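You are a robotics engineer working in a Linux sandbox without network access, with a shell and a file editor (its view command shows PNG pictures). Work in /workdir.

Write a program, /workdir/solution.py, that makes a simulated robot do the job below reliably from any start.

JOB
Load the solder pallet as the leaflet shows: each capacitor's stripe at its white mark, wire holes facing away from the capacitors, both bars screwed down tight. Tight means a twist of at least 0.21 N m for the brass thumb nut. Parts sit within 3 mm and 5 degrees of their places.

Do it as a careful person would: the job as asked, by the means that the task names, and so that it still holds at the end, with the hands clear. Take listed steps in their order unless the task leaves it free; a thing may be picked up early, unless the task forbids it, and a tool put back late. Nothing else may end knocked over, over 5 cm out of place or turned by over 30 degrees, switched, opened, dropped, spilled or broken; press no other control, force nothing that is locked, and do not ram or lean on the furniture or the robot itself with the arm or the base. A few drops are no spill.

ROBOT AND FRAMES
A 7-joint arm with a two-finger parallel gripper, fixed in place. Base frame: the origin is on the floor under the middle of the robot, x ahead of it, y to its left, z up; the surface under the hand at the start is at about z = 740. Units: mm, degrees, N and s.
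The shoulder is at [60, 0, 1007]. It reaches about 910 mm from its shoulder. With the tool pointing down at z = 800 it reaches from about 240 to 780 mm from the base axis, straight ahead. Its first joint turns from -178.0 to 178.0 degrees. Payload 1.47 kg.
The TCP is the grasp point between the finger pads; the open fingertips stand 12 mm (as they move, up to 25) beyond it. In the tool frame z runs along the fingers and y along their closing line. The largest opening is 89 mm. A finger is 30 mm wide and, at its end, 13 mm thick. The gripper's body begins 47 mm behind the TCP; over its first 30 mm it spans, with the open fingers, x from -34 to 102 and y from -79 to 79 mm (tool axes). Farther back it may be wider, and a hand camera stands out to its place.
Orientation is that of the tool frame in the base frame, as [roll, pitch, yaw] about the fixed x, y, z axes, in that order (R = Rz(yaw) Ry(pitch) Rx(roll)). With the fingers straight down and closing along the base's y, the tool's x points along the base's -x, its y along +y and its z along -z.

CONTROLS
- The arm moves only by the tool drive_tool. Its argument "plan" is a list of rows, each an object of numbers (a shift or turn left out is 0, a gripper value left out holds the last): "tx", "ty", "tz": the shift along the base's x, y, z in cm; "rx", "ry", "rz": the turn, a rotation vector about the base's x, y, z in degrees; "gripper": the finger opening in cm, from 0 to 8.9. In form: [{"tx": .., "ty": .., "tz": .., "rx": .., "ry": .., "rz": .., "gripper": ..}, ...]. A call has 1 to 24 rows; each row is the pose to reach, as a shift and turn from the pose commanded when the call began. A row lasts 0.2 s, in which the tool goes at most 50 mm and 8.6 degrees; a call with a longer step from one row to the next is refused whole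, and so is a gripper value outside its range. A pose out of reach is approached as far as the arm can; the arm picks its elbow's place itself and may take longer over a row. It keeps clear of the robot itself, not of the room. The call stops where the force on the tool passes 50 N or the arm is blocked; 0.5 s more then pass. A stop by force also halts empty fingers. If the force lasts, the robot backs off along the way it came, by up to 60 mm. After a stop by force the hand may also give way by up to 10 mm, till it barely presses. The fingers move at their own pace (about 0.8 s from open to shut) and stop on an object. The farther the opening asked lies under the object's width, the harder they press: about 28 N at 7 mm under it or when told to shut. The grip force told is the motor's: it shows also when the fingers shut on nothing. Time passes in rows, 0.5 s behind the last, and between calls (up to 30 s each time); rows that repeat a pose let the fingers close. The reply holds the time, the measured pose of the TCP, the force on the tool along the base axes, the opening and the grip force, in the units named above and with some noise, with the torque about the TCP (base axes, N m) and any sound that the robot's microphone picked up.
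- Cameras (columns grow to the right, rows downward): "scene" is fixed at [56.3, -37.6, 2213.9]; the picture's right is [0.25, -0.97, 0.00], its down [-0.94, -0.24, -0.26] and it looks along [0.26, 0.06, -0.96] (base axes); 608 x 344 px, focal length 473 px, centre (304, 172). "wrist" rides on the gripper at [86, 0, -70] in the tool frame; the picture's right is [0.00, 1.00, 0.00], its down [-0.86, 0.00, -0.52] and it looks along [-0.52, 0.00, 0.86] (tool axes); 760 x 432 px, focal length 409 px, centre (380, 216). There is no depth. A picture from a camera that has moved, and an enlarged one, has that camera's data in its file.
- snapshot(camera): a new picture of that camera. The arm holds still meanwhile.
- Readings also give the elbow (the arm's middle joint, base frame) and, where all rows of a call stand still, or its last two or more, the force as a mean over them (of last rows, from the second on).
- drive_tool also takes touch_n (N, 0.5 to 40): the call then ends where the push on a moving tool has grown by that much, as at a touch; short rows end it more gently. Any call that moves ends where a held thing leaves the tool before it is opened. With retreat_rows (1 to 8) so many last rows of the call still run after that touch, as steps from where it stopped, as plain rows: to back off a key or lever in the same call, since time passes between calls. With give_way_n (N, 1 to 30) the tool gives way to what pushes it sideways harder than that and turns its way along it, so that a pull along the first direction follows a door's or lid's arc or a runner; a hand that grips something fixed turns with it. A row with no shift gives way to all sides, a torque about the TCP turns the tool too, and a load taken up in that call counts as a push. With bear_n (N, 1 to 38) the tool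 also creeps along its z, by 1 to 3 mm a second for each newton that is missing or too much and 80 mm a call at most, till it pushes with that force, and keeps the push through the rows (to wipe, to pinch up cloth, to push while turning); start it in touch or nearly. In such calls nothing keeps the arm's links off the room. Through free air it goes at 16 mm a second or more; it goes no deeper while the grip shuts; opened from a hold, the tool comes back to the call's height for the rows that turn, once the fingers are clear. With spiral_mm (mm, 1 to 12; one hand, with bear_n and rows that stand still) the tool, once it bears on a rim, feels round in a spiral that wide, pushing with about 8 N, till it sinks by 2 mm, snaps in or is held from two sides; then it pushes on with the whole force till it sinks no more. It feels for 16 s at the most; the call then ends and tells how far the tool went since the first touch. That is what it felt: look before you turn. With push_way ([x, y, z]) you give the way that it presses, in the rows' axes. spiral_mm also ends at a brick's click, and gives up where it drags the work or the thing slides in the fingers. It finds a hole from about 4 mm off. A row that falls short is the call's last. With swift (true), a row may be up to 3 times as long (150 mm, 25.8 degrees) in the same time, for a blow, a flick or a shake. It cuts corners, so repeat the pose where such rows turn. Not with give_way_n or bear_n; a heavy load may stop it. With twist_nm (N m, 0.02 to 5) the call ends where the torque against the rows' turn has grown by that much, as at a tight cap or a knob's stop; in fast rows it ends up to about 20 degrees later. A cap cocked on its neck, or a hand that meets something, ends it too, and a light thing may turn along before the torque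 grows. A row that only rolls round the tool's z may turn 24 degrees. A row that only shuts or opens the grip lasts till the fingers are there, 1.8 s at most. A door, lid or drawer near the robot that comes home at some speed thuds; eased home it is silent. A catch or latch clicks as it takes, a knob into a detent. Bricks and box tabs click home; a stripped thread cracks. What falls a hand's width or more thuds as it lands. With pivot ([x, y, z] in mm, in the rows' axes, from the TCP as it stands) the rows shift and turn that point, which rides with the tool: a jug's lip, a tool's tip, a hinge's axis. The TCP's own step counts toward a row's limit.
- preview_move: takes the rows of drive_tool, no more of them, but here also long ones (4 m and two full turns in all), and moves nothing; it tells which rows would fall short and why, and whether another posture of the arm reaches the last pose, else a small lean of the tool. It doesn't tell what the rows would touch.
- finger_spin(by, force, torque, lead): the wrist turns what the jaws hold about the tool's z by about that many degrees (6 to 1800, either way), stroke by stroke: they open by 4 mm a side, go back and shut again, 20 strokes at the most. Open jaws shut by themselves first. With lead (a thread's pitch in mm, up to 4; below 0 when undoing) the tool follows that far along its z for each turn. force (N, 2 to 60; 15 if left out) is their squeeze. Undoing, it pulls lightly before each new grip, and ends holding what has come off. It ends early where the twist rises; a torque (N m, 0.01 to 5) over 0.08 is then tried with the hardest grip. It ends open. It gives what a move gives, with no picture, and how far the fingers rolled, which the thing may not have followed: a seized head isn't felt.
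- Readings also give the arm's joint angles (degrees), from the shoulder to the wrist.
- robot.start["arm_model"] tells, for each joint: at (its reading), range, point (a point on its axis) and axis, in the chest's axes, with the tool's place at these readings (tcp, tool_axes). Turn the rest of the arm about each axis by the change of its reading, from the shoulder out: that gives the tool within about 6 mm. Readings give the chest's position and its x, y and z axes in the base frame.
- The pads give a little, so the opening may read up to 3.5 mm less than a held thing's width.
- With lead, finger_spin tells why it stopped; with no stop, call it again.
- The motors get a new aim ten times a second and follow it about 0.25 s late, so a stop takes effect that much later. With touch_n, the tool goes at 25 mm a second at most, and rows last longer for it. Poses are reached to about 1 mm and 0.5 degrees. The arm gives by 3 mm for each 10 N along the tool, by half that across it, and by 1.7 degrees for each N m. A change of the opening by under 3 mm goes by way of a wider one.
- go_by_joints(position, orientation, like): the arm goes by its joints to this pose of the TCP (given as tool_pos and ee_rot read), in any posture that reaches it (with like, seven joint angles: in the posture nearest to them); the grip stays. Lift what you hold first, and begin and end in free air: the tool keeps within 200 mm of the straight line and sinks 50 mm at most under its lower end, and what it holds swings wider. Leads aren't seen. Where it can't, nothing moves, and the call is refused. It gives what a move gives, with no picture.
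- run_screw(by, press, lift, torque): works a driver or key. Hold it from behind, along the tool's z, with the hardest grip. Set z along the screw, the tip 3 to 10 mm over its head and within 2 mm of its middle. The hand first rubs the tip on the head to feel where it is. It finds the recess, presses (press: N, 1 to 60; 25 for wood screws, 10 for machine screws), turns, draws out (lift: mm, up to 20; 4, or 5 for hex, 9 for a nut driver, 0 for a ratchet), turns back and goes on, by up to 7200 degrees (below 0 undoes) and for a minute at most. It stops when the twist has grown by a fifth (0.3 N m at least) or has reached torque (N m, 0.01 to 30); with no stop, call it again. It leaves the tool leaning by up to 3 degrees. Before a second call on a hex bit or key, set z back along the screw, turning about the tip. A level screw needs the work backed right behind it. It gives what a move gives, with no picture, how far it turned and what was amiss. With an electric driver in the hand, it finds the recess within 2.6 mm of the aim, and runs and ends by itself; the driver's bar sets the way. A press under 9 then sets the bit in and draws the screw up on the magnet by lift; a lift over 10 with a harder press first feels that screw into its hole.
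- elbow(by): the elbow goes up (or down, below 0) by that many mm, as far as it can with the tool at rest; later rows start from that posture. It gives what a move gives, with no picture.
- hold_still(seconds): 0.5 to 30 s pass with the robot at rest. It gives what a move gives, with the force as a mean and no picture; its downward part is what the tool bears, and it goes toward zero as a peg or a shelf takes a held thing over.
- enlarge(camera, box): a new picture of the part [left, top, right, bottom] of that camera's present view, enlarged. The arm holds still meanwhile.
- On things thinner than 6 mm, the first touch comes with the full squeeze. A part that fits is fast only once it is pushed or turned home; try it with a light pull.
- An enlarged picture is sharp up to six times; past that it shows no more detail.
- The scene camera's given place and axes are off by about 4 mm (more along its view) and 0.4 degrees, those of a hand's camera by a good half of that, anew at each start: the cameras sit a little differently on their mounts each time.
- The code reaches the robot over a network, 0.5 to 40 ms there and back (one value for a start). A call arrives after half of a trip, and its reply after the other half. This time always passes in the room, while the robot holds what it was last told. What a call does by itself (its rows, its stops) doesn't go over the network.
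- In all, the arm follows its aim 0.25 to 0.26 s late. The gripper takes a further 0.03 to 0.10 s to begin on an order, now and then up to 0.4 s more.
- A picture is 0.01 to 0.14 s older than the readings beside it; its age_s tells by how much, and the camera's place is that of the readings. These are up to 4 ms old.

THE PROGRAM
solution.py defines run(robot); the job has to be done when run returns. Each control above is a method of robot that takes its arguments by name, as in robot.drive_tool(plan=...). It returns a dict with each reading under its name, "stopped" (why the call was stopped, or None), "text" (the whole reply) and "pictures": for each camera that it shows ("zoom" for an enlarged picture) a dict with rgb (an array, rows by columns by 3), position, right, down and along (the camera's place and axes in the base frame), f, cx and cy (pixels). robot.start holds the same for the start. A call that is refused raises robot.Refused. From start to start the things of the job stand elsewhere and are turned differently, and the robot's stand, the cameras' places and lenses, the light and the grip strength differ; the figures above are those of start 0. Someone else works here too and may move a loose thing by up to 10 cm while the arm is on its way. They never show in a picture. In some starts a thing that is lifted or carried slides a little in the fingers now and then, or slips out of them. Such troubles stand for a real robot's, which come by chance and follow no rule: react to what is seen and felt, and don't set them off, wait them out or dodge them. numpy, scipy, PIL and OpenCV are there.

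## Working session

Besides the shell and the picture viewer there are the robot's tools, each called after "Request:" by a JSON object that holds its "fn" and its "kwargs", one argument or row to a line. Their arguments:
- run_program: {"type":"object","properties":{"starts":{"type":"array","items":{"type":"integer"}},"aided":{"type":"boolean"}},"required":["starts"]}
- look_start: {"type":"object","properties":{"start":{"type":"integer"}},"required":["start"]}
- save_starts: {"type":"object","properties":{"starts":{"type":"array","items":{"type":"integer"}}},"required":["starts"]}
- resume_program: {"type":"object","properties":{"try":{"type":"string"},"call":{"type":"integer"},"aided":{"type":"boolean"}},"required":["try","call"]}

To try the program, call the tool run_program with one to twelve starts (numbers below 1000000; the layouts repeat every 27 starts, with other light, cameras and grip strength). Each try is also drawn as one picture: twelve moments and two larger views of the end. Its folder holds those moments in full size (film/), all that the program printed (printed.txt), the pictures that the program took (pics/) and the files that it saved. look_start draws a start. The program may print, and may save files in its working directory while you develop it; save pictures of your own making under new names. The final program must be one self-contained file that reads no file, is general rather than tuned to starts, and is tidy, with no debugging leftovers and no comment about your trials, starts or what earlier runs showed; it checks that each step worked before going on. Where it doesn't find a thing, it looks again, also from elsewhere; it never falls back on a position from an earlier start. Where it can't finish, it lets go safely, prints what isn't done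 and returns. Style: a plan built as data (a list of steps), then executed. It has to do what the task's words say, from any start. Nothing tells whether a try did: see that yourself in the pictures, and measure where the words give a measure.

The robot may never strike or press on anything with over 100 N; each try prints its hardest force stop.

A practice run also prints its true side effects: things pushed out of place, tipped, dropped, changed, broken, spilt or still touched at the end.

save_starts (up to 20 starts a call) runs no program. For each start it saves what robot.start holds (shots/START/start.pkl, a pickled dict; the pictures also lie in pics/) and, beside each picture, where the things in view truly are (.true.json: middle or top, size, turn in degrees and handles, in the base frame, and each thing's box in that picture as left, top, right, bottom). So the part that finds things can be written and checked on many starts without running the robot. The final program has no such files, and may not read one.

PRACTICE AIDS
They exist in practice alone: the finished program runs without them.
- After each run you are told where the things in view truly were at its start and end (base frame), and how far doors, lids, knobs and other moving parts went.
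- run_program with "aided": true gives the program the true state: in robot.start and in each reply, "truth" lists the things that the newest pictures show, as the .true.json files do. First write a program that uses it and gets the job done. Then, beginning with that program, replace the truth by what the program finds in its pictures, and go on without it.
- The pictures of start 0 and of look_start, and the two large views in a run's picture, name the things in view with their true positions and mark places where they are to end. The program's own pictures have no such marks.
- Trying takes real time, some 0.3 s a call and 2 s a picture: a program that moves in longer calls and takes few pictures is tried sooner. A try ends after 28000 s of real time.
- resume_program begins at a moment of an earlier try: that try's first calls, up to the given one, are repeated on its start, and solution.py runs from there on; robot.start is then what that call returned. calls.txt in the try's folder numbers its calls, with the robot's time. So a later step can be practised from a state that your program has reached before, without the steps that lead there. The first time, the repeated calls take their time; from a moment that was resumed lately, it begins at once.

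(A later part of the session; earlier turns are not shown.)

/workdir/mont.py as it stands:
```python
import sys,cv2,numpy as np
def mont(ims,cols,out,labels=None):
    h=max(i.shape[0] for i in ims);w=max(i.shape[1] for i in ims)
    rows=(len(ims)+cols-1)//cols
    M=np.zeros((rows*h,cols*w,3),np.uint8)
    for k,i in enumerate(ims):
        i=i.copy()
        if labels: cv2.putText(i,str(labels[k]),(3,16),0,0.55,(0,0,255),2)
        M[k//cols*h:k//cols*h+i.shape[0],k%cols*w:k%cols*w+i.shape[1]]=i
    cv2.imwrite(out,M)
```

```bash
cd /workdir && cat src/32_eye.py src/35_grasp.py src/40_pilot.py
```

```text
class Eye:
    """The wrist camera, with what is known of its mount and of the light."""

    def __init__(self, arm):
        self.arm, self.offset, self.mount = arm, np.zeros(3), np.eye(4)
        self.finder = Picture(arm.robot.start["pictures"]["wrist"], arm.tool, arm.gap)
        self.on_tool, self.grey = inverse(arm.tool) @ self.finder.told, self.finder.grey

    def corrected(self, picture):
        camera = shift(*-self.offset) @ picture.told
        picture.camera, picture.tool, picture.grey = camera @ self.mount, camera @ inverse(self.on_tool), self.grey
        return picture

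    def align(self, pictures):
        """Finds the steady offset between the places told for the camera and those read for the tool."""
        terms = np.vstack([np.hstack([picture.reading[:3, :3], np.eye(3)]) for picture in pictures])
        gaps = np.concatenate([picture.told[:3, 3] - picture.reading[:3, 3] for picture in pictures])
        self.on_tool[:3, 3], self.offset = np.linalg.lstsq(terms, gaps, rcond=None)[0].reshape(2, 3)
        turns = [picture.reading[:3, :3].T @ picture.told[:3, :3] for picture in pictures]
        self.on_tool[:3, :3] = Rotation.from_matrix(turns).mean().as_matrix()

    def look(self):
        data = self.arm.call("snapshot", camera="wrist")["pictures"]["wrist"]
        return self.corrected(Picture(data, self.arm.tool, self.arm.gap))

    def look_closely(self, points, margin):
        """An enlarged picture of the points, with margin mm round them."""
        self.finder.camera = self.arm.tool @ self.on_tool @ self.mount
        size, pixels = np.array(self.finder.rgb.shape[1::-1]), self.finder.project(points)
        half = np.ptp(pixels, axis=0) / 2 + margin * self.finder.scale(points).mean()
        half = size * np.clip((half / size).max(), 1 / 8, 1 / 2)
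        if half[0] > 0.45 * size[0]:
            return self.look()
        middle = np.clip((pixels.min(0) + pixels.max(0)) / 2, half, size - half)
        box = [*map(float, middle - half), *map(float, middle + half)]
        data = self.arm.call("enlarge", camera="wrist", box=box)["pictures"]["zoom"]
        return self.corrected(Picture(data, self.arm.tool, self.arm.gap))

    def pose_to_see(self, point, distance, heading, straight_down=False, lean=0):
        """Where the tool has to be for a point to lie in the middle of the picture; lean swings it outward."""
        along = self.on_tool[:3, 2]
        tool = tool_pose((0, 0, 0), heading, lean * np.cross(outward(point), UP))
        tool = tool @ turn("y", straight_down * np.degrees(np.arctan2(-along[0], along[2])))
        return shift(*point - carry(tool, self.on_tool[:3, 3] + distance * along)) @ tool

    def viewpoints(self, point, distance):
        """Tool poses in reach from which a point is seen from all round, the easiest first."""
        tools = np.array([self.pose_to_see(point, distance, bearing(outward(point)) + side, *slant)
                          for side in range(-150, 180, 30)
                          for slant in ((False, 0), (True, 0), (False, -20), (False, 15), (False, 30), (False, 42))])
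        costs = strain(tools) + [(180 - lean_of(tool)) / 15 + norm(turn_between(self.arm.tool, tool)) / 90 for tool in tools]
        return [tools[i] for i in np.argsort(costs) if np.isfinite(costs[i])]


# ---------------------------------------------------------------- choosing how to take hold

SPARE_OPENING, HEADROOM, MOST_LEAN = 8.0, 1.2, 61.0
DETOUR, AWKWARD = 5.0, 17.0  # the cost of setting a part down on the way; a cost at which a second detour pays
MARGINS = ((0, 9.0), (1.5, 4.0), (3, 1.5), (5, 0.5), (8, 0.0))  # free room round the hand, and its cost

# Families of grasps: the hand's slants in the pads' plane and its tilts across it, the fingertips' depths and offsets.
PLAIN = ((0,), (0,), (2, 0, -2.5, -5), (0, -5, 5))
SLANTED = (range(-180, 180, 10), (0,), (2, 0, -2.5, -5), range(-10, 11, 5))
MAKESHIFT = (range(-180, 180, 15), (0, -6, 6, -10, 10), (2, 0, -2, -4.5, -7, -10), range(-20, 21, 4))

Grasp = namedtuple("Grasp", "tool entry width cost")  # the tool in the part's frame: holding it, and before shutting
Move = namedtuple("Move", "cost grasp goal")


@lru_cache(64)
def hand_points(width, gap):
    """Points on the hand (tool frame), opened to gap and as long as when it has shut on width."""
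    tip, points = fingertip(width), [patch(34, 0, 136, 158, -47, 16, 18)]
    for side in (-1, 1):
        points.append(patch(0, side * (gap / 2 + 6.8), 30.5, 13.6, tip, 8, 4))
        points += [patch(0, side * (gap / 2 + 6.8), 30.5, 13.6, tip - back, 2, 3) for back in range(6, 42, 6)]
        points += [patch(0, side * (gap / 2 + 13.6), 15, 0, tip - back, 3, 1) for back in range(8, 42, 8)]
        points.append(patch(0, side * (gap / 2 + 25), 36, 26, tip - 42, 6, 5))
    points += [patch(32, 0, 165, 158, z, 2, 6) for z in (-77, -120)]
    points += [circle(0, 0, 62, z, 10) for z in (-160, -210, -260)]
    return np.vstack(points)


def is_plain(tool):
    """Whether the tool points straight down, well within the arm's reach."""
    return lean_of(tool) > 175 and 260 < radius_of(tool[:3, 3]) < 680


def grasps_of(thing, slants, tilts, depths, asides):
    """The ways to hold a part as it lies, in which both pads get a bite on it."""
    kind, grasps, up = thing.kind, [], thing.pose[2, :3]
    for rank, (angle, width) in enumerate(kind.grips):
        closing = shift(z=width / 2) @ turn("x", 90) if angle is None else shift(*kind.middle) @ turn("z", angle - 90)
        face = carry(closing @ turn("x", 90), patch(0, 0, 40, 40, 0, 81, 81))
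        face = face[np.all([kind.shape.contains(face + side * (width / 2 - 0.5) * closing[:3, 1]) for side in (-1, 1)], 0)]
        for flip, slant, tilt in product((0, 180), slants, tilts):
            frame = closing @ turn("y", slant) @ turn("x", 180) @ turn("z", flip)
            tilted = turned_about(frame, frame[:3, 3], tilt * unit(np.cross(frame[:3, 1], up)))
            if 180 - lean_of(thing.pose @ tilted) > MOST_LEAN:
                continue
            x, _, z = carry(inverse(frame), face).T
            for depth, aside in product(depths, asides):
                bite = np.minimum(depth - z - width / 2 * abs(np.radians(tilt)), 15 - abs(x - aside)).max()
                cost = (0.5 * (2 - depth) + 0.25 * abs(aside) + 0.4 * abs(tilt) + max(0, 6 - bite)
                        + (0.3 * rank if kind.period else 0) + 2 * (angle is None))
                if bite >= 3:
                    offset = shift(aside, 0, depth - fingertip(width))
                    grasps.append(Grasp(frame @ offset, tilted @ offset, width, cost))
    return grasps


class Room:
    """How much room the hand has among the things, judged by a map of heights."""

    def __init__(self, heights):
        self.heights = heights
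        self.grown = [cv2.dilate(heights, cv2.getStructuringElement(cv2.MORPH_ELLIPSE, (int(2 * margin) | 1,) * 2)) + HEADROOM
                      for margin, _ in MARGINS]

    def crowding(self, poses, points):
        """For each pose, the cost of the room that is left round the points; infinite where they touch."""
        placed = np.einsum("nij,kj->nki", poses[:, :3, :3], points) + poses[:, None, :3, 3]
        costs, left = np.full(len(poses), np.inf), np.arange(len(poses))
        for grown, (_, cost) in zip(self.grown, MARGINS):
            left = left[(placed[left, :, 2] > heights_at(grown, placed[left])).all(1)]
            costs[left] = cost
        return costs

    def costs(self, tools, widths):
        """What it costs to open or shut the fingers at each tool pose, by lean, the arm's strain and room."""
        tools, widths = np.reshape(tools, (-1, 4, 4)), np.array(widths)
        lean = np.degrees(np.arccos(np.clip(-tools[:, 2, 2], -1, 1)))
        costs = np.where(lean < MOST_LEAN, (lean / 25) ** 2 + np.maximum(strain(tools), strain(shift(z=40) @ tools)), np.inf)
        for width in set(widths):
            some = np.flatnonzero((widths == width) & np.isfinite(costs))
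            for chunk in np.array_split(some, len(some) // 500 + 1):
                costs[chunk] += self.crowding(tools[chunk], hand_points(width, width + SPARE_OPENING))
        return costs


def free_spots(scene, room, kind):
    """Bare places on the table, well between things that stand on it, for a part to be set down: (spot, cost)."""
    fences = ConvexHull(np.array(scene.footing)).equations
    radius = float(np.linalg.norm((kind.shape.vertices - kind.shape.middle)[:, :2], axis=1).max())
    spots = patch(500, 0, 600, 1200, TABLE_Z, 61, 121)
    bare = heights_at(cv2.distanceTransform((room.heights < TABLE_Z + 0.5).astype(np.uint8), cv2.DIST_L2, 3), spots)
    inside = -(spots[:, :2] @ fences[:, :2].T + fences[:, 2]).max(1)
    out = np.linalg.norm((spots - SHOULDER)[:, :2], axis=1)
    costs = (np.interp(bare - radius, (-25, 10, 60), (3, 1, 0)) + np.interp(inside, (10, 50, 100), (8, 2, 0))
             + (abs(out - 480) / 170) ** 2)
    costs[(bare < min(radius, 50) + 6) | (inside < 10) | (out > 680) | (out < 260)] = np.inf
    chosen = []
    while len(chosen) < 5 and np.isfinite(costs.min()):
        chosen.append((spots[costs.argmin()], costs.min()))
        costs[np.linalg.norm(spots - chosen[-1][0], axis=1) < 70] = np.inf
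    return [(spot, cost - chosen[0][1]) for spot, cost in chosen]


def by_cost(moves, extra=0.0):
    return sorted((move._replace(cost=move.cost + extra) for move in moves), key=lambda move: move.cost)


def moves_to(goals, grasps, room):
    """Each grasp with each goal that leaves the hand room, the best first."""
    moves, tools = [], np.reshape([grasp.tool for grasp in grasps], (-1, 4, 4))
    for goal, extra in goals:
        costs = room.costs(goal @ tools, [grasp.width for grasp in grasps])
        moves += [Move(grasp.cost + cost + extra, grasp, goal) for grasp, cost in zip(grasps, costs) if np.isfinite(cost)]
    return by_cost(moves)


def moves_to_table(scene, room, kind, rests, grasps):
    """Moves that leave a part on a free spot, lying in one of these ways, its top rather away from the robot."""
    spots, moves = free_spots(scene, room, kind), []
    for rest in rests:
        lying, promising = resting(kind.shape, rest, 0, np.zeros(3)), []
        for grasp in grasps:
            tool = lying @ grasp.tool
            lean = 180 - lean_of(tool)
            if lean < MOST_LEAN and carry(tool, hand_points(grasp.width, grasp.width + SPARE_OPENING))[:, 2].min() > HEADROOM:
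                promising.append(Move(grasp.cost + (lean / 25) ** 2, grasp, lying))
        goals = [(resting(kind.shape, rest, yaw, spot), cost) for spot, cost in spots for yaw in range(0, 360, 30)]
        goals = [(goal, extra + 4 * max(0, -goal[:3, 2] @ outward(goal[:3, 3]))) for goal, extra in goals
                 if room.crowding(shift(z=2) @ goal[None], kind.shape.points[::2])[0] <= 0.5]
        moves += moves_to(goals, [move.grasp for move in by_cost(promising)[:160]], room)
    return by_cost(moves)


def tipping_into(kind, rests):
    """Tilted poses from which a part drops into one of these rests by itself."""
    tilts = product("y", (-52, 52)) if kind is BARS else product("xy", (-15, 15))
    return [turn(axis, angle) @ rest for axis, angle in tilts for rest in rests]


def moves_for(scene, thing, seats, tool):
    """Ways to move a part, in falling order of worth: to its seat, upright onto the table, or at least free."""
    kind, seats, heights = thing.kind, [(seat, 0) for seat in seats], scene.heights(without=thing)
    paint_heights(heights, kind.shape, thing.pose, up_to=kind.shape.deck)
    room = Room(heights)

    @lru_cache
    def possible(family):
        grasps = grasps_of(thing, *family)
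        tools = thing.pose @ np.reshape([grasp.entry for grasp in grasps], (-1, 4, 4))
        turning = np.arccos(((np.einsum("nij,ij->n", tools[:, :3, :3], tool[:3, :3]) - 1) / 2).clip(-1, 1))
        costs = room.costs(tools, [grasp.width for grasp in grasps]) + 0.3 * turning
        return [grasp._replace(cost=grasp.cost + cost) for grasp, cost in zip(grasps, costs) if np.isfinite(cost)]

    def via_table(rests, family, extra=0.0):
        return by_cost(moves_to_table(scene, room, kind, rests, possible(family)), extra)

    if lean_of(thing.pose) < 3:
        seating = moves_to(seats, grasps_of(thing, *PLAIN), room)
        if seating:
            direct, detour = moves_to(seats, possible(PLAIN), room), seating[0].cost + DETOUR
            yield from (move for move in direct if move.cost < detour + 1)
            yield from by_cost(direct + via_table([UPRIGHT], SLANTED, detour))
            yield from via_table([UPRIGHT], MAKESHIFT)
        return
    on_side = [rest @ turn("z", angle) for rest in kind.rests if abs(rest[2, 2]) < 0.5
               for angle in range(0, 360, 360 if kind.period else 90)]
    for family in (SLANTED, MAKESHIFT):
        raising = via_table([UPRIGHT], family)
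        yield from (move for move in raising if move.cost < AWKWARD - DETOUR)
        raising = by_cost(raising + via_table(tipping_into(kind, [UPRIGHT]), family, 3))
        yield from (move for move in raising if move.cost < AWKWARD)
        yield from by_cost(raising + via_table([] if thing.laid else on_side, family, AWKWARD - DETOUR))
    for rests, family in product((on_side, tipping_into(kind, on_side), [OVERTURNED]), (SLANTED, MAKESHIFT)):
        yield from via_table(rests, family)


# ---------------------------------------------------------------- getting about

FLIGHT_LEVELS = TABLE_Z + np.array([56.0, 84.0, 120.0, 180.0, 280.0])
RIGHTINGS = ((0, []), (40, [(300, 600)]), (80, [(450, 450)]))  # a cost, and the radii at which the hand is righted

Hold = namedtuple("Hold", "thing pose width")  # the part's pose in the tool's frame


def ways_between(start, goal, points):
    """Ways across from over one pose to over another, the lowest and straightest first."""
    def righted(pose, bounds):
        position = at_radius(pose[:3, 3], np.clip(radius_of(pose[:3, 3]), *bounds))
        return tool_pose(position, heading_and_swing(pose)[0])

    choices = sorted(product(FLIGHT_LEVELS, RIGHTINGS, RIGHTINGS), key=lambda item: item[0] + item[1][0] + item[2][0])
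    for level, (_, first), (_, last) in choices:
        stops = [start, *(righted(start, bounds) for bounds in first), *(righted(goal, bounds) for bounds in last), goal]
        yield [shift(z=max(0, level - carry(stop, points)[:, 2].min())) @ stop for stop in stops]


class Pilot:
    """Takes the hand, and what it holds, from place to place."""

    def __init__(self, robot):
        self.arm = Arm(robot)
        self.eye = Eye(self.arm)
        self.scene = Scene()
        self.hold = None

    def outline(self, gap):
        """Points on the hand, as it is and opened to gap, and on what it holds; in the tool's frame."""
        points = [hand_points(min(opening, 30), opening) for opening in {self.arm.gap, gap or self.arm.gap}]
        if self.hold:
            points.append(carry(self.hold.pose, self.hold.thing.kind.shape.points[::3]))
        return np.vstack(points)

    def travel(self, goal, gap=None, keep_clear=False):
        """Goes up, across and down to a pose by a low way that is clear; with keep_clear it may stay higher."""
        arm, points = self.arm, self.outline(gap)
        heights = cv2.dilate(self.scene.heights(self.hold and self.hold.thing), np.ones((21, 21))) + 10
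        heights = np.maximum(heights, FLIGHT_LEVELS[0] - 3)

        def is_clear(poses):
            placed = np.array([carry(pose, points) for pose in poses])
            return (placed[..., 2] > heights_at(heights, placed)).all()

        if arm.is_contorted():
            arm.unwind()
        for _ in range(20 * keep_clear):
            if not is_clear([goal]):
                goal = shift(z=8) @ goal
        way, least = None, np.inf
        for stops in ways_between(arm.tool, goal, points):
            across = np.array(arm.route(stops, 12)[len(arm.route(stops[:1], 12)) - 1:])
            unreached = (~in_reach(across, 10)).sum()
            if unreached < least and is_clear(across):
                way, least = stops, unreached
            if least == 0:
                break
        if way is None:
            log("  no way", brief(arm.tool), brief(goal))  # debug
            raise Trouble("there is no clear way for the hand")
        if least: log("  UNREACHED", least, brief(arm.tool), brief(goal))  # debug
        strayed, step = abs(arm.joints[2]) > 30, 30 if self.hold else 45
        if (strayed or gap is not None) and norm(way[0] - arm.tool) > 1:
            arm.move(way[0], rest=1, step=step)
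        if strayed:
            arm.call("elbow", by=300)
        arm.move(*(pose for pose, after in zip(way, way[1:] + [goal]) if norm(pose - after) > 0.01), goal, gap=gap, step=step)

    def look_from(self, tool):
        self.travel(tool, 89, keep_clear=True)
        return self.eye.look()

    def view(self, point, distance, heading, straight_down=False):
        return self.look_from(self.eye.pose_to_see(np.asarray(point, float), distance, heading, straight_down))
```

```bash
cd /workdir && cat src/42_scout.py src/44_hand.py
```

```text
# ---------------------------------------------------------------- finding things

PLAIN_STRIPE = 0.2  # of its contrast
LOOKOUTS = [SHOULDER + carry(turn("z", angle), (radius, 0, 0))
            for radius, angles in ((300, (-75, -25, 25, 75)), (620, (-60, -30, 0, 30, 60))) for angle in angles]


class Scout(Pilot):
    """Finds and measures things with the wrist camera."""

    def find_pallet(self):
        for x, y, heading in ((440, 0, 0), (480, 150, 90), (480, -150, -90), (480, -400, -90), (600, 0, 0), (480, 400, 90)):
            picture = self.view((x, y, TABLE_Z), 480, heading, True)
            picture.grey = np.percentile(picture.rgb.mean(2), 35) * np.array([1.07, 1.02, 0.91])
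            for yaws in (range(-99, -80, 3), range(0, 360, 4)):
                _, pose = self.scene.find_fixture(PALLET, [picture], yaws)
                if pose is not None:
                    spots, colours = picture.spots_of(PALLET, pose)
                    grey = picture.colours_at(picture.project(spots[colours == "grey"]))
                    picture.grey = np.median(grey, 0) if len(grey) else picture.grey
                    log("pallet", brief(pose), score_of(PALLET, pose, [picture]), picture.grey)  # debug
                    if score_of(PALLET, pose, [picture]) > SURE:
                        self.eye.grey = picture.grey
                        self.scene.add_fixture(PALLET, pose)
                        return
        raise Trouble("the pallet is nowhere to be seen")

    def overview(self):
        """Pictures from straight above, along the whole width of the workplace."""
        pallet, side = self.scene.fixtures[PALLET], np.sign(self.arm.tool[1, 3]) or 1
        return [self.view(pallet[:3, 3] + [50, side * y, 0], 420, side * heading, True)
                for y, heading in ((420, 90), (210, 90), (0, 90), (0, -90), (-210, -90), (-420, -90))]

    def calibrate_eye(self, pictures):
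        """Measures the camera's mount on the pallet, from these pictures and four close ones."""
        pallet = self.scene.fixtures[PALLET]
        pockets = sorted((carry(pallet, (x, y, PLATE)) for x, y in POCKETS), key=lambda point: bearing(point - pallet[:3, 3]),
                         reverse=bool(self.arm.tool[1, 3] > pallet[1, 3]))
        pictures = pictures + [self.view(point, 225, bearing(point - pallet[:3, 3])) for point in pockets]
        self.eye.align(pictures)
        showing = [picture for picture in map(self.eye.corrected, pictures) if len(picture.edges_of(PALLET, pallet)[0]) > 250]
        mount, pallet, misses = calibrate(PALLET, pallet, showing)
        log("mount", self.eye.offset, mount[:3, 3], turn_between(np.eye(4), mount), brief(pallet), np.array(misses))  # debug
        if np.median(misses) > 1:
            raise Trouble("the pictures of the pallet disagree")
        self.eye.mount = mount
        self.scene.add_fixture(PALLET, pallet)

    def find_furniture(self, pictures):
        for shape, yaws in product((TRAY, LEAFLET), (range(-102, -77, 6), range(0, 360, 6))):
            if shape not in self.scene.fixtures:
                score, pose = self.scene.find_fixture(shape, pictures, yaws)
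                log("fixture", shape is TRAY, score, brief(pose) if pose is not None else "")  # debug
                if score > 0.35:
                    self.scene.add_fixture(shape, pose)

    def survey(self):
        """Finds the tray, the leaflet and the parts."""
        pictures = self.overview()
        self.calibrate_eye(pictures)
        pictures, pallet = [self.eye.corrected(picture) for picture in pictures], self.scene.fixtures[PALLET][:3, 3]
        self.find_furniture(pictures)
        if len(self.scene.fixtures) < 3:
            pictures += [self.view(pallet + [170, y, 0], 480, 0, True) for y in (150, -150)]
            self.find_furniture(pictures)
        self.scene.update(pictures)
        log("FOUND", [(kind.name, [round(thing.score, 2) for thing in self.scene.of_kind(kind)]) for kind in KINDS])  # debug
        for kind in KINDS:
            self.seek(kind, kind.count * (kind is not SPARE_RELAYS), pallet + [250, 0, 0])

    def look_around(self, point):
        """Brings the scene up to date round a point, from two sides; gives the pictures."""
        point = at_radius(np.array([*point[:2], TABLE_Z]), np.clip(radius_of(point), 300, 660))
        pictures = []
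        for sign in (-1, 1):
            tools = [self.eye.pose_to_see(point, 330, bearing(outward(point)) + sign * side, True) for side in (60, 90, 120, 30)]
            pictures.append(self.look_from(min(tools, key=strain)))
        for shape in (PALLET, TRAY):
            if shape in self.scene.fixtures:
                self.scene.follow(shape, pictures)
        self.scene.update(pictures)
        return pictures

    def seek(self, kind, count, near):
        """Looks further and further from a point, till so many parts of a kind are accounted for."""
        for point in [near, *sorted(LOOKOUTS, key=lambda point: norm((point - near)[:2]))]:
            if len(self.scene.of_kind(kind)) >= count:
                return
            log("  seek", kind.name, count, point)  # debug
            pictures = self.look_around(point)
            if len(self.scene.of_kind(kind)) < count:
                self.scene.detect(kind, pictures, FAINT)
            for thing in self.scene.of_kind(kind):
                if thing.score < LIKELY and not thing.studied:
                    with suppress(Trouble):
                        self.hover_over(thing)
                        self.examine(thing)

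    def hover_over(self, thing, *tools):
        """Goes to where a part can be seen well: to one of the tool poses, if that is in reach."""
        for tool in (*tools, *self.eye.viewpoints(thing.middle, 190)):
            if in_reach(tool, 5):
                self.travel(tool, 60, keep_clear=True)
                return
        raise Trouble(f"the {thing.kind.name} is out of reach")

    def examine(self, thing):
        """Measures a part under the hand; if it is not as expected, from more sides."""
        kind, shape, scene = thing.kind, thing.kind.shape, self.scene
        pictures = [self.eye.look_closely(carry(thing.pose, shape.vertices), 14)]
        score, pose = scene.confirm(thing, pictures)
        others = scene.bodies(thing.middle, thing)
        free = refine(shape, pose, pictures, (2, 2, 2, 5, 5, 3), reach=1.5, others=others)
        gain = score_of(shape, free, pictures, others) - score
        log("  examine", kind.name, score, brief(pose), "free", gain, brief(free))  # debug
        askew = gain > 0.05 and (norm(turn_between(pose, free)) > 3 or abs(free[2, 3] - pose[2, 3]) > 2.5)
        doubtful = score < SURE or askew or (lean_of(pose) > 3 and not thing.studied)
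        if doubtful and colour_agreement(shape, pose, pictures, others) > 0.15:
            pictures = self.from_three_sides(thing, pictures)
            score, pose = scene.study(thing, pictures)
        if score < LIKELY:
            scene.things.remove(thing)
            scene.mirages.append((kind, thing.middle))
            raise Trouble(f"the {kind.name} is not where it was seen")
        if kind is CAPACITORS and lean_of(pose) < 3:
            if stripe_in(pictures[0], pose)[0] < PLAIN_STRIPE:
                pictures = self.from_three_sides(thing, pictures)
            contrast, pose = best_of(stripe_in(picture, pose) for picture in pictures)
            log("  stripe", contrast, brief(pose))  # debug
            if contrast < PLAIN_STRIPE / 2:
                raise Trouble("the capacitor's stripe is not to be seen")
        elif not kind.period and lean_of(pose) >= 3:
            pose = pose @ turn("z", bearing(pose[2, :2]) - 90)
        thing.pose, thing.score = pose, score

    def from_three_sides(self, thing, pictures):
        """Adds close pictures of a part from other sides to these."""
        for tool in self.eye.viewpoints(thing.middle, 190):
            sight = unit((tool @ self.eye.on_tool)[:3, 3] - thing.middle)
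            if len(pictures) < 3 and all(sight @ unit(picture.eye - thing.middle) < 0.8 for picture in pictures):
                self.travel(tool, 89, keep_clear=True)
                pictures = pictures + [self.eye.look_closely(carry(thing.pose, thing.kind.shape.vertices), 28)]
        return pictures


# ---------------------------------------------------------------- taking and leaving

HOVER = 60.0  # this far behind a grasp, the part lies in the middle of the picture


def way_out(tool):
    """The steepest way up between the pads."""
    return unit(UP - tool[:3, 1] * tool[2, 1])


def fit_in_hand(shape, pose, picture, enough):
    """The best fit of a held part that may have slid down, or else turned, between the pads: (score, pose)."""
    closing, out = picture.tool[:3, 1], way_out(picture.tool)
    axes, pivot = np.stack([np.cross(closing, out), closing, out], 1), carry(picture.tool, (0, 0, 15))

    def fitted(start, spread, reach):
        found = refine(shape, start, [picture], spread, axes, reach)
        return score_of(shape, found, [picture]) - 0.004 * norm(turn_between(pose, found)), found

    best = best_of(fitted(shift(*-depth * out) @ pose, (0.4, 0.2, 3, 0, 1, 0), 1.5) for depth in np.arange(0, 13, 2))
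    if best[0] < enough:
        starts = [shift(*axes @ (aside, 0, -depth)) @ turned_about(pose, pivot, angle * closing)
                  for aside, depth, angle in product((-5, 0, 5), (0, 4, 8), (-20, -8, 0, 8, 20))]
        score, found = best_of(fitted(start, (3, 0.2, 3, 0, 8, 0), 3) for start in starts)
        best = best_of([best, (score - 0.03, found)])
    return best


class Hand(Scout):
    """Takes parts, keeps track of them between the fingers and sets them down."""

    def best_move(self, thing, seats):
        """The best move for a part that the arm can follow."""
        refused = []
        for move in moves_for(self.scene, thing, seats, self.arm.tool):
            tools = [thing.pose @ move.grasp.entry, move.goal @ move.grasp.tool]
            if any(norm(turn_between(tool, other)) < 6 and norm(tool - other) < 15 for tool in tools for other in refused + thing.tried):
                continue
            log("  move", move.cost, move.grasp.width, brief(tools[0]), "->", brief(tools[1]))  # debug
            beyond = [tool for tool in tools if not is_plain(tool) and not self.arm.reaches(shift(z=40) @ tool, tool)]
            refused += beyond
            if not beyond:
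                return move
            if len(refused) > 30:
                break
        thing.tried = []
        raise Trouble(f"there is no way to take the {thing.kind.name}")

    def approach(self, thing, seats):
        """Measures a part from behind the grasp that it seems to call for."""
        tools = []
        with suppress(Trouble):
            tools.append(thing.pose @ self.best_move(thing, seats).grasp.entry @ shift(z=-HOVER))
        self.hover_over(thing, *tools)
        self.examine(thing)

    def take(self, thing, grasp):
        """Shuts the fingers on a part, and sees how it stands between them."""
        arm, shape, tool = self.arm, thing.kind.shape, thing.pose @ grasp.entry
        out = way_out(tool)
        above = (carry(thing.pose, shape.vertices) @ out).max() - (carry(tool, hand_points(grasp.width, 0)) @ out).min() + 4
        self.travel(shift(*out * above) @ tool, grasp.width + SPARE_OPENING)
        arm.settle(shift(*out * above) @ tool, 0.7)
        arm.feel(-out * above, 6, 4)
        thing.tried.append(tool)
        if (arm.tool[:3, 3] - tool[:3, 3]) @ out > 2.5:
            raise Trouble(f"something is in the fingers' way at the {thing.kind.name}")
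        arm.set_gap(grasp.width - 8)
        if abs(arm.gap - grasp.width) > 3:
            arm.set_gap(grasp.width + SPARE_OPENING)
            raise Trouble(f"the fingers did not shut on the {thing.kind.name}")
        pose = inverse(arm.tool) @ tool @ inverse(grasp.tool)
        pose[1, 3] -= carry(pose @ grasp.tool, (0, 0, 15))[1]
        if lean_of(arm.tool @ pose) < 3:
            picture = self.eye.look_closely(carry(thing.pose, shape.vertices), 6)
            others = self.scene.bodies(thing.middle, thing)
            spread = (1, 1, 0, 0, 0, 1.5 if thing.kind.period else 0)
            seen = refine(shape, arm.tool @ pose, [picture], spread, reach=1.5, others=others)
            log("  in hand", score_of(shape, seen, [picture], others), (inverse(picture.tool) @ seen - pose)[:3, 3], turn_between(arm.tool @ pose, seen))  # debug
            pose = inverse(picture.tool) @ seen
        return Hold(thing, pose, grasp.width)

    def pick_up(self, thing, grasp):
        self.hold = self.take(thing, grasp)
        self.arm.move(shift(z=8) @ self.arm.tool, rest=1, step=8)

    def holds(self):
        return self.hold is not None and abs(self.arm.gap - self.hold.width) < 4

    def check_hold(self, goal):
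        """Sees whether the part has moved between the pads, and whether it can still be brought to its goal."""
        thing, pose, width = self.hold
        if not self.holds():
            raise Trouble(f"the {thing.kind.name} has slipped out")
        shape = thing.kind.shape
        picture = self.eye.look_closely(carry(self.arm.tool @ pose, shape.vertices), 12)
        thing.pose = picture.tool @ pose
        before = score_of(shape, thing.pose, [picture])
        score, seen = fit_in_hand(shape, thing.pose, picture, max(SURE, 0.8 * thing.score))
        pixels = picture.project(carry(seen, shape.vertices)) - picture.project(carry(thing.pose, shape.vertices))
        moved = abs(pixels).max() / picture.scale(thing.middle)
        log("  hold", before, score, moved, (inverse(picture.tool) @ seen - pose)[:3, 3], turn_between(thing.pose, seen) @ picture.tool[:3, :3], "was", pose[:3].ravel())  # debug
        if moved > 0.6 and score > before + 0.08:
            log("  SLID")  # debug
            thing.pose, self.hold = seen, Hold(thing, inverse(picture.tool) @ seen, width)
            if np.isinf(Room(self.scene.heights(without=thing)).costs([goal @ inverse(self.hold.pose)], [width])[0]):
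                raise Trouble(f"the {thing.kind.name} has turned too far in the fingers")

    def let_go(self):
        """Opens the fingers and draws back to where the part can be seen."""
        thing, pose, width = self.hold
        thing.pose, thing.studied, thing.tried, self.hold = self.arm.tool @ pose, False, [], None
        self.arm.set_gap(width + SPARE_OPENING)
        self.arm.move(shift(*way_out(self.arm.tool) * HOVER) @ self.arm.tool, step=20)

    def set_down(self, goal):
        """Lowers the held part onto the table till it touches."""
        arm, thing = self.arm, self.hold.thing
        self.travel(shift(z=45) @ goal @ inverse(self.hold.pose))
        self.check_hold(goal)
        tool = goal @ inverse(self.hold.pose)
        arm.move(shift(z=45) @ tool, rest=1)
        if not arm.feel(-33 * UP, 4, 4):
            arm.feel(-20 * UP, 4)
        if arm.tool[2, 3] > tool[2, 3] + 10:
            raise Trouble(f"the spot for the {thing.kind.name} is not free")
        self.let_go()
        rest, yaw = (goal, 0) if lean_of(goal) > 60 else (UPRIGHT, bearing(goal[:3, 0]))
        thing.pose = resting(thing.kind.shape, rest, yaw, thing.middle * [1, 1, 0] + TABLE_Z * UP)
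        thing.laid = abs(goal[2, 2]) < 0.5

    def put_aside(self):
        """Leaves the held part on a free spot, as upright as it can."""
        tried = []
        while self.holds():
            thing, pose, width = self.hold
            room, grasps = Room(self.scene.heights(without=thing)), [Grasp(inverse(pose), None, width, 0)]
            moves = (move for rest in thing.kind.rests for move in moves_to_table(self.scene, room, thing.kind, [rest], grasps))
            goal = next((move.goal for move in moves if all(norm(move.goal - other) > 40 for other in tried)), None)
            if goal is None:
                raise Trouble(f"there is no free spot for the {thing.kind.name}")
            tried.append(goal)
            with suppress(Trouble):
                self.set_down(goal)

    def recover(self, point):
        """After a mishap near a point: frees the hand, finds what it has lost and looks at how things stand."""
        self.put_aside()
        if self.hold:
            thing, self.hold, here = self.hold.thing, None, self.arm.tool[:3, 3]
            count, back = len(self.scene.of_kind(thing.kind)), (thing.middle - here) * [1, 1, 0]
            self.scene.things.remove(thing)
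            self.seek(thing.kind, count, here + min(norm(back), 90) * unit(back))
        else:
            self.look_around(point)

    def withdraw(self):
        self.put_aside()
        self.hold = None
        self.travel(tool_pose((380, 0, TABLE_Z + 260), 0), 89)
```

```bash
cd /workdir && cat src/46_work.py src/50_plan.py; cat t16.py t9.py build.py
```

```text
# ---------------------------------------------------------------- putting parts in their places

NUT_WIDTH, THREAD_START, THREAD_PITCH, TIGHTENING_NM = 27.4, 6.6, 1.0, 0.3


class Place:
    """Where a part belongs: at an offset on the board in another place, or on the pallet; rim is its depth."""

    def __init__(self, name, kind, carrier, offset, rim):
        self.name, self.kind, self.carrier, self.offset, self.rim = name, kind, carrier, offset, rim
        self.thing = None


class Work(Hand):
    """The steps of the job."""

    def carrier_of(self, place):
        """The shape and pose of what the place is on."""
        return (BOARDS.shape, place.carrier.thing.pose) if place.carrier else (PALLET, self.scene.fixtures[PALLET])

    def seats_of(self, place):
        """The poses in which a part is right in its place."""
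        seat = self.carrier_of(place)[1] @ shift(*place.offset)
        return [seat @ turn("z", angle) for angle in range(0, 360, 30 if place.kind is NUTS else place.kind.period or 360)]

    def nearest_seat(self, place, pose):
        return min(self.seats_of(place), key=lambda seat: norm(turn_between(seat, pose)))

    def sight_carrier(self, place):
        """Measures the board or pallet anew from here, so that the camera's errors cancel."""
        shape, pose = self.carrier_of(place)
        others = [body for body in self.scene.bodies(self.arm.tool[:3, 3]) if body[1] is not pose and body[0] is not PALLET]
        picture = self.eye.look()
        seen = refine(shape, pose, [picture], (1.5, 1.5, 0, 0, 0, 0.7), reach=1.8, others=others)
        edges = edge_agreement(shape, seen, [picture], others)
        log("  carrier", edges, (seen - pose)[:2, 3], turn_between(pose, seen)[2])  # debug
        if edges < FIRM:
            self.scene.follow(PALLET, [picture])
        elif place.carrier:
            place.carrier.thing.pose = seen
        else:
            self.scene.fixtures[PALLET] = seen

    def press_home(self, place, seat, with_spiral):
        """Lowers the held part from above its seat, feeling for the bottom; gives how high it stays."""
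        arm, over_rim = self.arm, shift(z=place.rim + 1.5) @ seat @ inverse(self.hold.pose)

        def height():
            return (arm.tool @ self.hold.pose)[2, 3] - seat[2, 3]

        arm.move(shift(z=10) @ over_rim, rest=1)
        if not arm.feel(over_rim[:3, 3] - arm.tool[:3, 3], 6, 4):
            arm.settle(over_rim)
            arm.feel(-(height() + 4) * UP, 5, 1.0)
        for force in (8, 12):
            if 0.7 < height() < place.rim - 0.8:
                arm.feel(-(height() + 5) * UP, force, 1.0)
        if with_spiral and abs(height() - place.rim) < 2:
            arm.drive([arm.tool] * 3, bear_n=9, spiral_mm=3)
        return height()

    def insert(self, place, seat):
        """Brings the held part into its place, and lets go of it there."""
        thing = self.hold.thing
        self.travel(shift(z=place.rim + 14) @ seat @ inverse(self.hold.pose))
        for attempt in range(6):
            self.check_hold(seat)
            self.sight_carrier(place)
            seat = self.nearest_seat(place, seat)
            if lean_of(seat @ inverse(self.hold.pose)) < 168:
                raise Trouble(f"the {thing.kind.name} has turned in the fingers")
            height = self.press_home(place, seat, with_spiral=attempt >= 2)
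            log("  insert", attempt, "height", height, (self.arm.tool @ self.hold.pose - seat)[:2, 3], turn_between(seat, self.arm.tool @ self.hold.pose))  # debug
            if height < (2.8 if place.kind is NUTS else 1.5) and self.holds():  # the thread holds a nut that has sunk
                self.let_go()
                thing.pose = seat
                return
            self.arm.move(shift(z=place.rim + 12 - height) @ self.arm.tool)
        raise Trouble(f"the {thing.kind.name} does not go into its place")

    def sits_in(self, thing, place):
        seat = self.nearest_seat(place, thing.pose)
        miss, twist = thing.pose[:3, 3] - seat[:3, 3], turn_between(seat, thing.pose) * [1, 1, place.kind is not NUTS]
        log("  sits", place.name, miss, twist)  # debug
        return norm(miss) < 2.2 and norm(twist) < 3.2

    def choose(self, kind):
        """The loose part of a kind to try next: first any that lies on the pallet, then the nearest plain one."""
        pallet = self.scene.fixtures[PALLET]
        self.seek(kind, sum(thing.seated for thing in self.scene.of_kind(kind)) + 1, pallet[:3, 3])
        loose = [thing for thing in self.scene.of_kind(kind) if not thing.seated]
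        return min(loose, default=None, key=lambda thing: (
            3 * thing.failures - 10 * is_over(PALLET, pallet, thing.middle) + (lean_of(thing.pose) > 3)
            - min(thing.score, SURE) + norm(thing.middle - pallet[:3, 3]) / 2000))

    def advance(self, thing, place):
        """Makes one move towards having a part in its place; tells whether it is seen to be there."""
        self.approach(thing, self.seats_of(place))
        if self.sits_in(thing, place):
            return True
        seats = self.seats_of(place)
        move = self.best_move(thing, seats)
        self.pick_up(thing, move.grasp)
        if not any(move.goal is seat for seat in seats):
            self.set_down(move.goal)
            return False
        self.insert(place, move.goal)
        self.examine(thing)
        return self.sits_in(thing, place)

    def fill(self, place):
        """Sees to it that a part is right in its place, whatever comes between."""
        thing, upset = place.thing, None
        if thing:
            thing.seated = False
        for _ in range(16):
            try:
                if upset is not None:
                    self.recover(upset)
                    thing = upset = None
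                thing = thing or self.choose(place.kind)
                if thing is None:
                    break
                if self.advance(thing, place):
                    thing.seated, place.thing = True, thing
                    return
            except Trouble as trouble:
                log("TROUBLE", trouble)  # debug
                upset = thing.middle if thing else self.arm.tool[:3, 3]
                if thing:
                    thing.failures += 1
        raise Trouble(f"no {place.kind.name} could be put on {place.name}")

    def inspect(self, places):
        for place in places:
            self.fill(place)

    def turn_nut(self, thing, angle):
        """Turns a nut on its stud by so much, or till it is tight; tells whether it came tight."""
        arm, position = self.arm, thing.pose[:3, 3] + (7 + fingertip(NUT_WIDTH)) * UP
        tool = inverse(thing.pose) @ tool_pose(position, bearing(outward(position)))
        self.take(thing, Grasp(tool, tool, NUT_WIDTH, 0))
        tight = False
        while angle > 0 and not tight:
            reply = arm.call("finger_spin", by=1080, force=15, torque=TIGHTENING_NM, lead=THREAD_PITCH)
            angle, tight = angle - max(reply.get("fingers rolled", 0), 360), "torque asked for" in (reply["stopped"] or "")
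        arm.move(shift(z=HOVER) @ arm.tool, step=20)
        return tight

    def height_on_stud(self, place):
        """How far the nut under the hand stands above its bar."""
        thing, shape = place.thing, NUTS.shape
        picture = self.eye.look_closely(carry(thing.pose, shape.vertices), 14)
        others, lowest = self.scene.bodies(thing.middle, thing), shift(z=-THREAD_START) @ self.seats_of(place)[0]
        poses = [refine(shape, shift(z=z) @ lowest, [picture], (0.3, 0.3, 3, 0, 0, 0), reach=1.5, others=others) for z in range(0, 8, 2)]
        score, pose = best_of((score_of(shape, pose, [picture], others), pose) for pose in poses)
        log("  nut", score, (pose - lowest)[:3, 3])  # debug
        if score < LIKELY:
            raise Trouble("the thumb nut is not to be seen on its stud")
        thing.pose = pose
        return pose[2, 3] - lowest[2, 3]

    def tighten(self, place):
        """Turns a thumb nut down till it is tight, and sees that it stands on its bar."""
        for _ in range(3):
            try:
                tight = self.turn_nut(place.thing, 360 * (THREAD_START / THREAD_PITCH + 3))
                self.sight_carrier(place)
                if self.height_on_stud(place) < 2 and tight:
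                    return
            except Trouble as trouble:
                log("TROUBLE", trouble)  # debug
                self.look_around(place.thing.middle)
        raise Trouble("the thumb nut does not come tight on its bar")


# ---------------------------------------------------------------- the plan

Step = namedtuple("Step", "words action arguments")


def make_plan():
    """The steps in the leaflet's order."""
    names = ("far left", "far right", "near left", "near right")
    boards = [Place(f"the {name} pocket", BOARDS, None, (x, y, PLATE), 3.7) for name, (x, y) in zip(names, POCKETS)]
    fittings = (([BLUE_RELAYS, BLUE_RELAYS, BLACK_RELAYS, BLACK_RELAYS], RELAY_SEAT, 6.9),
                ([CAPACITORS] * 4, CAPACITOR_SEAT, 6.6),
                ([TERMINALS] * 4, TERMINAL_SEAT, 6.0))
    parts = [Place(f"the {name} board", kind, board, (*seat, BOARD), rim)
             for kinds, seat, rim in fittings for name, kind, board in zip(names, kinds, boards)]
    rows, nut_level = list(zip(("left", "right"), POST_ROWS)), POST + BAR + THREAD_START
    bars = [Place(f"the {side} posts", BARS, None, (x, 0, POST), STUD - POST) for side, x in rows]
    nuts = [Place(f"the {side} stud", NUTS, None, (x, 0, nut_level), STUD - nut_level) for side, x in rows]

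    def filling(place):
        return Step(f"put a {place.kind.name} on {place.name}", Work.fill, (place,))

    def tightening(place):
        return Step(f"screw down the nut on {place.name}", Work.tighten, (place,))

    return [Step("find the pallet", Work.find_pallet, ()),
            Step("find the parts", Work.survey, ()),
            *map(filling, boards + parts),
            Step("check the parts on the boards", Work.inspect, (parts,)),
            *map(filling, bars),
            *(step(nut) for nut in nuts for step in (filling, tightening)),
            Step("take the hand away", Work.withdraw, ())]


def run(robot):
    work, steps = Work(robot), make_plan()
    try:
        while steps:
            log("STEP", steps[0].words, "cpu", _time.process_time())  # debug
            steps[0].action(work, *steps[0].arguments)
            steps.pop(0)
    except Exception as reason:
        import traceback; log("FAILED", traceback.format_exc())  # debug
        print(f"Stopped: {reason}.")
        print("Not done: " + "; ".join(step.words for step in steps) + ".")
        try:
            work.withdraw()
        except Trouble as trouble:
            print(f"The hand is not clear: {trouble}.")
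from t9 import *
import lib
lib.log=lambda *a:None
ims=[]
for run,s,ns,start in (('019',76,(412,414,417),(589.5,121.9,751,-143.3)),('019',76,(423,425,429),(598.5,142.7,751,-51)),('019',76,(442,444,447),None),('019',76,(460,463,466),(587,124,751,-143)),('019',76,(490,492,494),(375,-475,751,90)),('018',49,(375,379,383),(583.3,122.6,750.9,-161.6)))[int(sys.argv[1])::2]:
    pic,P,pal,L=setup(run,s)
    sc=Scene(); sc.add_fixture(PALLET,pal)
    m=re.findall(r'fixture True \S+ \((.*?)\| (\S+)',L)[-1]; sc.add_fixture(TRAY,shift(*map(float,m[0].split()))@turn('z',float(m[1])))
    ps=[pic(ns[0],60),pic(ns[1]),pic(ns[2])]
    th=Thing(CAPACITORS,shift(*start[:3])@turn('z',start[3])@turn('x',90) if start else shift(575.9,138.9,740),.3); sc.things.append(th)
    t=time.time(); s,T=sc.study(th,ps); print(ns,round(s,2),brief(T),carry(T,CAPACITORS.shape.middle).round(1),'%.0fs'%(time.time()-t),[np.round(agreement(CAPACITORS.shape,T,[p],sc.bodies(T[:3,3],th)),2) for p in ps])
    ims+=[cv2.resize(draw(p,[(CAPACITORS.shape,T)],2,70,r=24),(400,400)) for p in ps]
mont(ims,3,f'view/a{sys.argv[1]}.png')
from lv import *
import re
def setup(run,s):
    d=f'runs/{run}_start{s}'; L=open(d+'/log.txt').read()
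    m=re.search(r'^mount \[(.*?)\] \[(.*?)\] \[(.*?)\] \((.*?)\| (\S+)',L,re.M); v=[np.array(g.split(),float) for g in m.groups()]
    grey=np.array(re.findall(r'^pallet .*\[(.*?)\]$',L,re.M)[-1].split(),float)
    X=shift(*v[1])@spin(v[2]); P=pics_of(d)
    def pic(n,gap=88.5):
        p=load(P[n],X,gap,grey); p.camera=shift(*-v[0])@p.camera; p.tool=shift(*-v[0])@p.tool; return p
    return pic,P,shift(*v[3])@turn('z',v[4][0]),L
if __name__=='__main__':
  ims=[]
  for s in (44,49):
    pic,P,pal,L=setup('018',s)
    m=re.findall(r'fixture False \S+ \((.*?)\| (\S+)',L)[-1]; T=shift(*map(float,m[0].split()))@turn('z',float(m[1]))@turn('x',60)
    u,v=np.meshgrid(np.arange(-220,220,.6),np.arange(200,-10,-.6)); pts=carry(T,np.stack([u,v,0*u],-1))
    best=np.zeros(u.shape+(3,),np.float32)
    for n in list(P)[2:6]:
        p=pic(n); ok=p.shows(pts.reshape(-1,3)).reshape(u.shape); c=p.colours_at(p.project(pts)); best[ok]=c[ok]
    im=best[:,:,::-1].astype(np.uint8).copy()
    for x in range(-200,201,50): cv2.putText(im,str(x),(int((x+220)/.6)-10,345),0,.4,(255,0,255)); cv2.line(im,(int((x+220)/.6),325),(int((x+220)/.6),335),(255,0,255))
    for y in range(0,200,25): cv2.putText(im,'-'+str(y),(0,int((200-y)/.6)+4),0,.4,(255,0,255))
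    ims.append(im)
  cv2.imwrite('view/a.png',np.hstack(ims))
import glob,sys,re
final='final' in sys.argv
extra=[a for a in sys.argv[1:] if a.endswith('.py')]
fs=sorted(glob.glob('src/*.py'))
s=''.join(open(f).read() for f in fs if not(final and 'debug' in f))+''.join('\n\n'+open(f).read() for f in extra)
if final: s=''.join(l for l in s.splitlines(True) if not l.rstrip().endswith('# debug'))
open('solution.py','w').write(s); compile(s,'solution.py','exec'); print(len(s.splitlines()),'lines')
```

```bash
cd /workdir && export OMP_NUM_THREADS=1 OPENBLAS_NUM_THREADS=1 && cat lib.py ed.py && (python t16.py 0 > o0.txt & python t16.py 1 > o1.txt; wait; cat o0.txt o1.txt)
```

```text
import numpy as np,cv2,json,glob,sys,time
__name__,_n='__offline__',__name__
for f in sorted(glob.glob('src/*.py')): exec(compile(open(f).read(),f,'exec'))
__name__=_n
from mont import mont
MOUNT=np.eye(4); MOUNT[:3,:3]=np.array([[0,1,0],[-.855,0,-.518],[-.518,0,.855]]).T; MOUNT[:3,3]=[85.5,0,-70]
def load(f,X=np.eye(4),gap=88.5,grey=None):
    d=json.load(open(f[:-4]+'.json')); d['rgb']=cv2.imread(f)[:,:,::-1]
    p=Picture(d,np.eye(4),gap); p.camera=p.told@X; p.name=f
    p.tool=p.told@inverse(MOUNT)
    if grey is not None: p.grey=grey
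    return p
def draw(p,items,k=1,crop=None,r=14):
    im=cv2.imread(p.name) if hasattr(p,'name') else p.rgb[:,:,::-1].astype(np.uint8)
    im=cv2.resize(im,None,fx=k,fy=k,interpolation=cv2.INTER_CUBIC); al=[np.zeros((0,2))]
    for sh,T in items:
        P,_=p.edges_of(sh,T); uv=(p.project(P)+.5)*k-.5; al.append(uv)
        for u,v in uv: cv2.circle(im,(int(u*16),int(v*16)),r,(255,0,255),-1,cv2.LINE_AA,4)
    if crop and len(np.vstack(al)):
        al=np.vstack(al); a=np.maximum(al.min(0)-crop,0).astype(int); b=(al.max(0)+crop).astype(int); im=im[a[1]:b[1],a[0]:b[0]]
    return im
def truth(s): return json.load(open(f'shots/{s%27}/pics/000_scene.true.json'))['things']
STARTS=(0,1,3,6,7,15,17,22,24,37,40,48)
def files(s,kind='wrist',run='009'): return sorted(glob.glob(f'runs/{run}_start{s}/pics/*{kind}.png'))
def agreement(*a): return edge_agreement(*a),colour_agreement(*a)
def sub(f,a,b):
    f=f if '/' in f else 'src/'+f
    s=open(f).read(); assert s.count(a)==1,(f,a,s.count(a)); open(f,'w').write(s.replace(a,b))
(412, 414, 417) 0.25 (581.9 138.2 772.5 | 119.9 lean 10.0) [579.2 137.8 757.3] 8s [array([0.57, 0.81]), array([0.42, 0.67]), array([0.4 , 0.48])]
(442, 444, 447) 0.39 (570.7 148.5 750.6 | 37.7 lean 71.5) [579.7 136.9 755.5] 7s [array([0.84, 0.62]), array([0.72, 0.36]), array([0.87, 0.6 ])]
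(490, 492, 494) 0.4 (375.0 -475.1 751.0 | 89.9 lean 90.0) [ 390.5 -475.2  751. ] 8s [array([0.71, 0.42]), array([0.74, 0.64]), array([0.77, 0.55])]
(423, 425, 429) 0.43 (570.7 148.3 750.5 | 36.5 lean 71.4) [579.6 136.8 755.4] 7s [array([0.84, 0.76]), array([0.86, 0.5 ]), array([0.78, 0.53])]
(460, 463, 466) 0.23 (588.4 140.8 771.1 | -62.9 lean 26.3) [581.8 139.  757.3] 7s [array([0.55, 0.8 ]), array([0.31, 0.48]), array([0.48, 0.67])]
(375, 379, 383) 0.45 (570.3 148.7 750.7 | 38.4 lean 72.2) [579.5 137.2 755.4] 6s [array([0.81, 0.63]), array([0.82, 0.6 ]), array([0.82, 0.62])]
```

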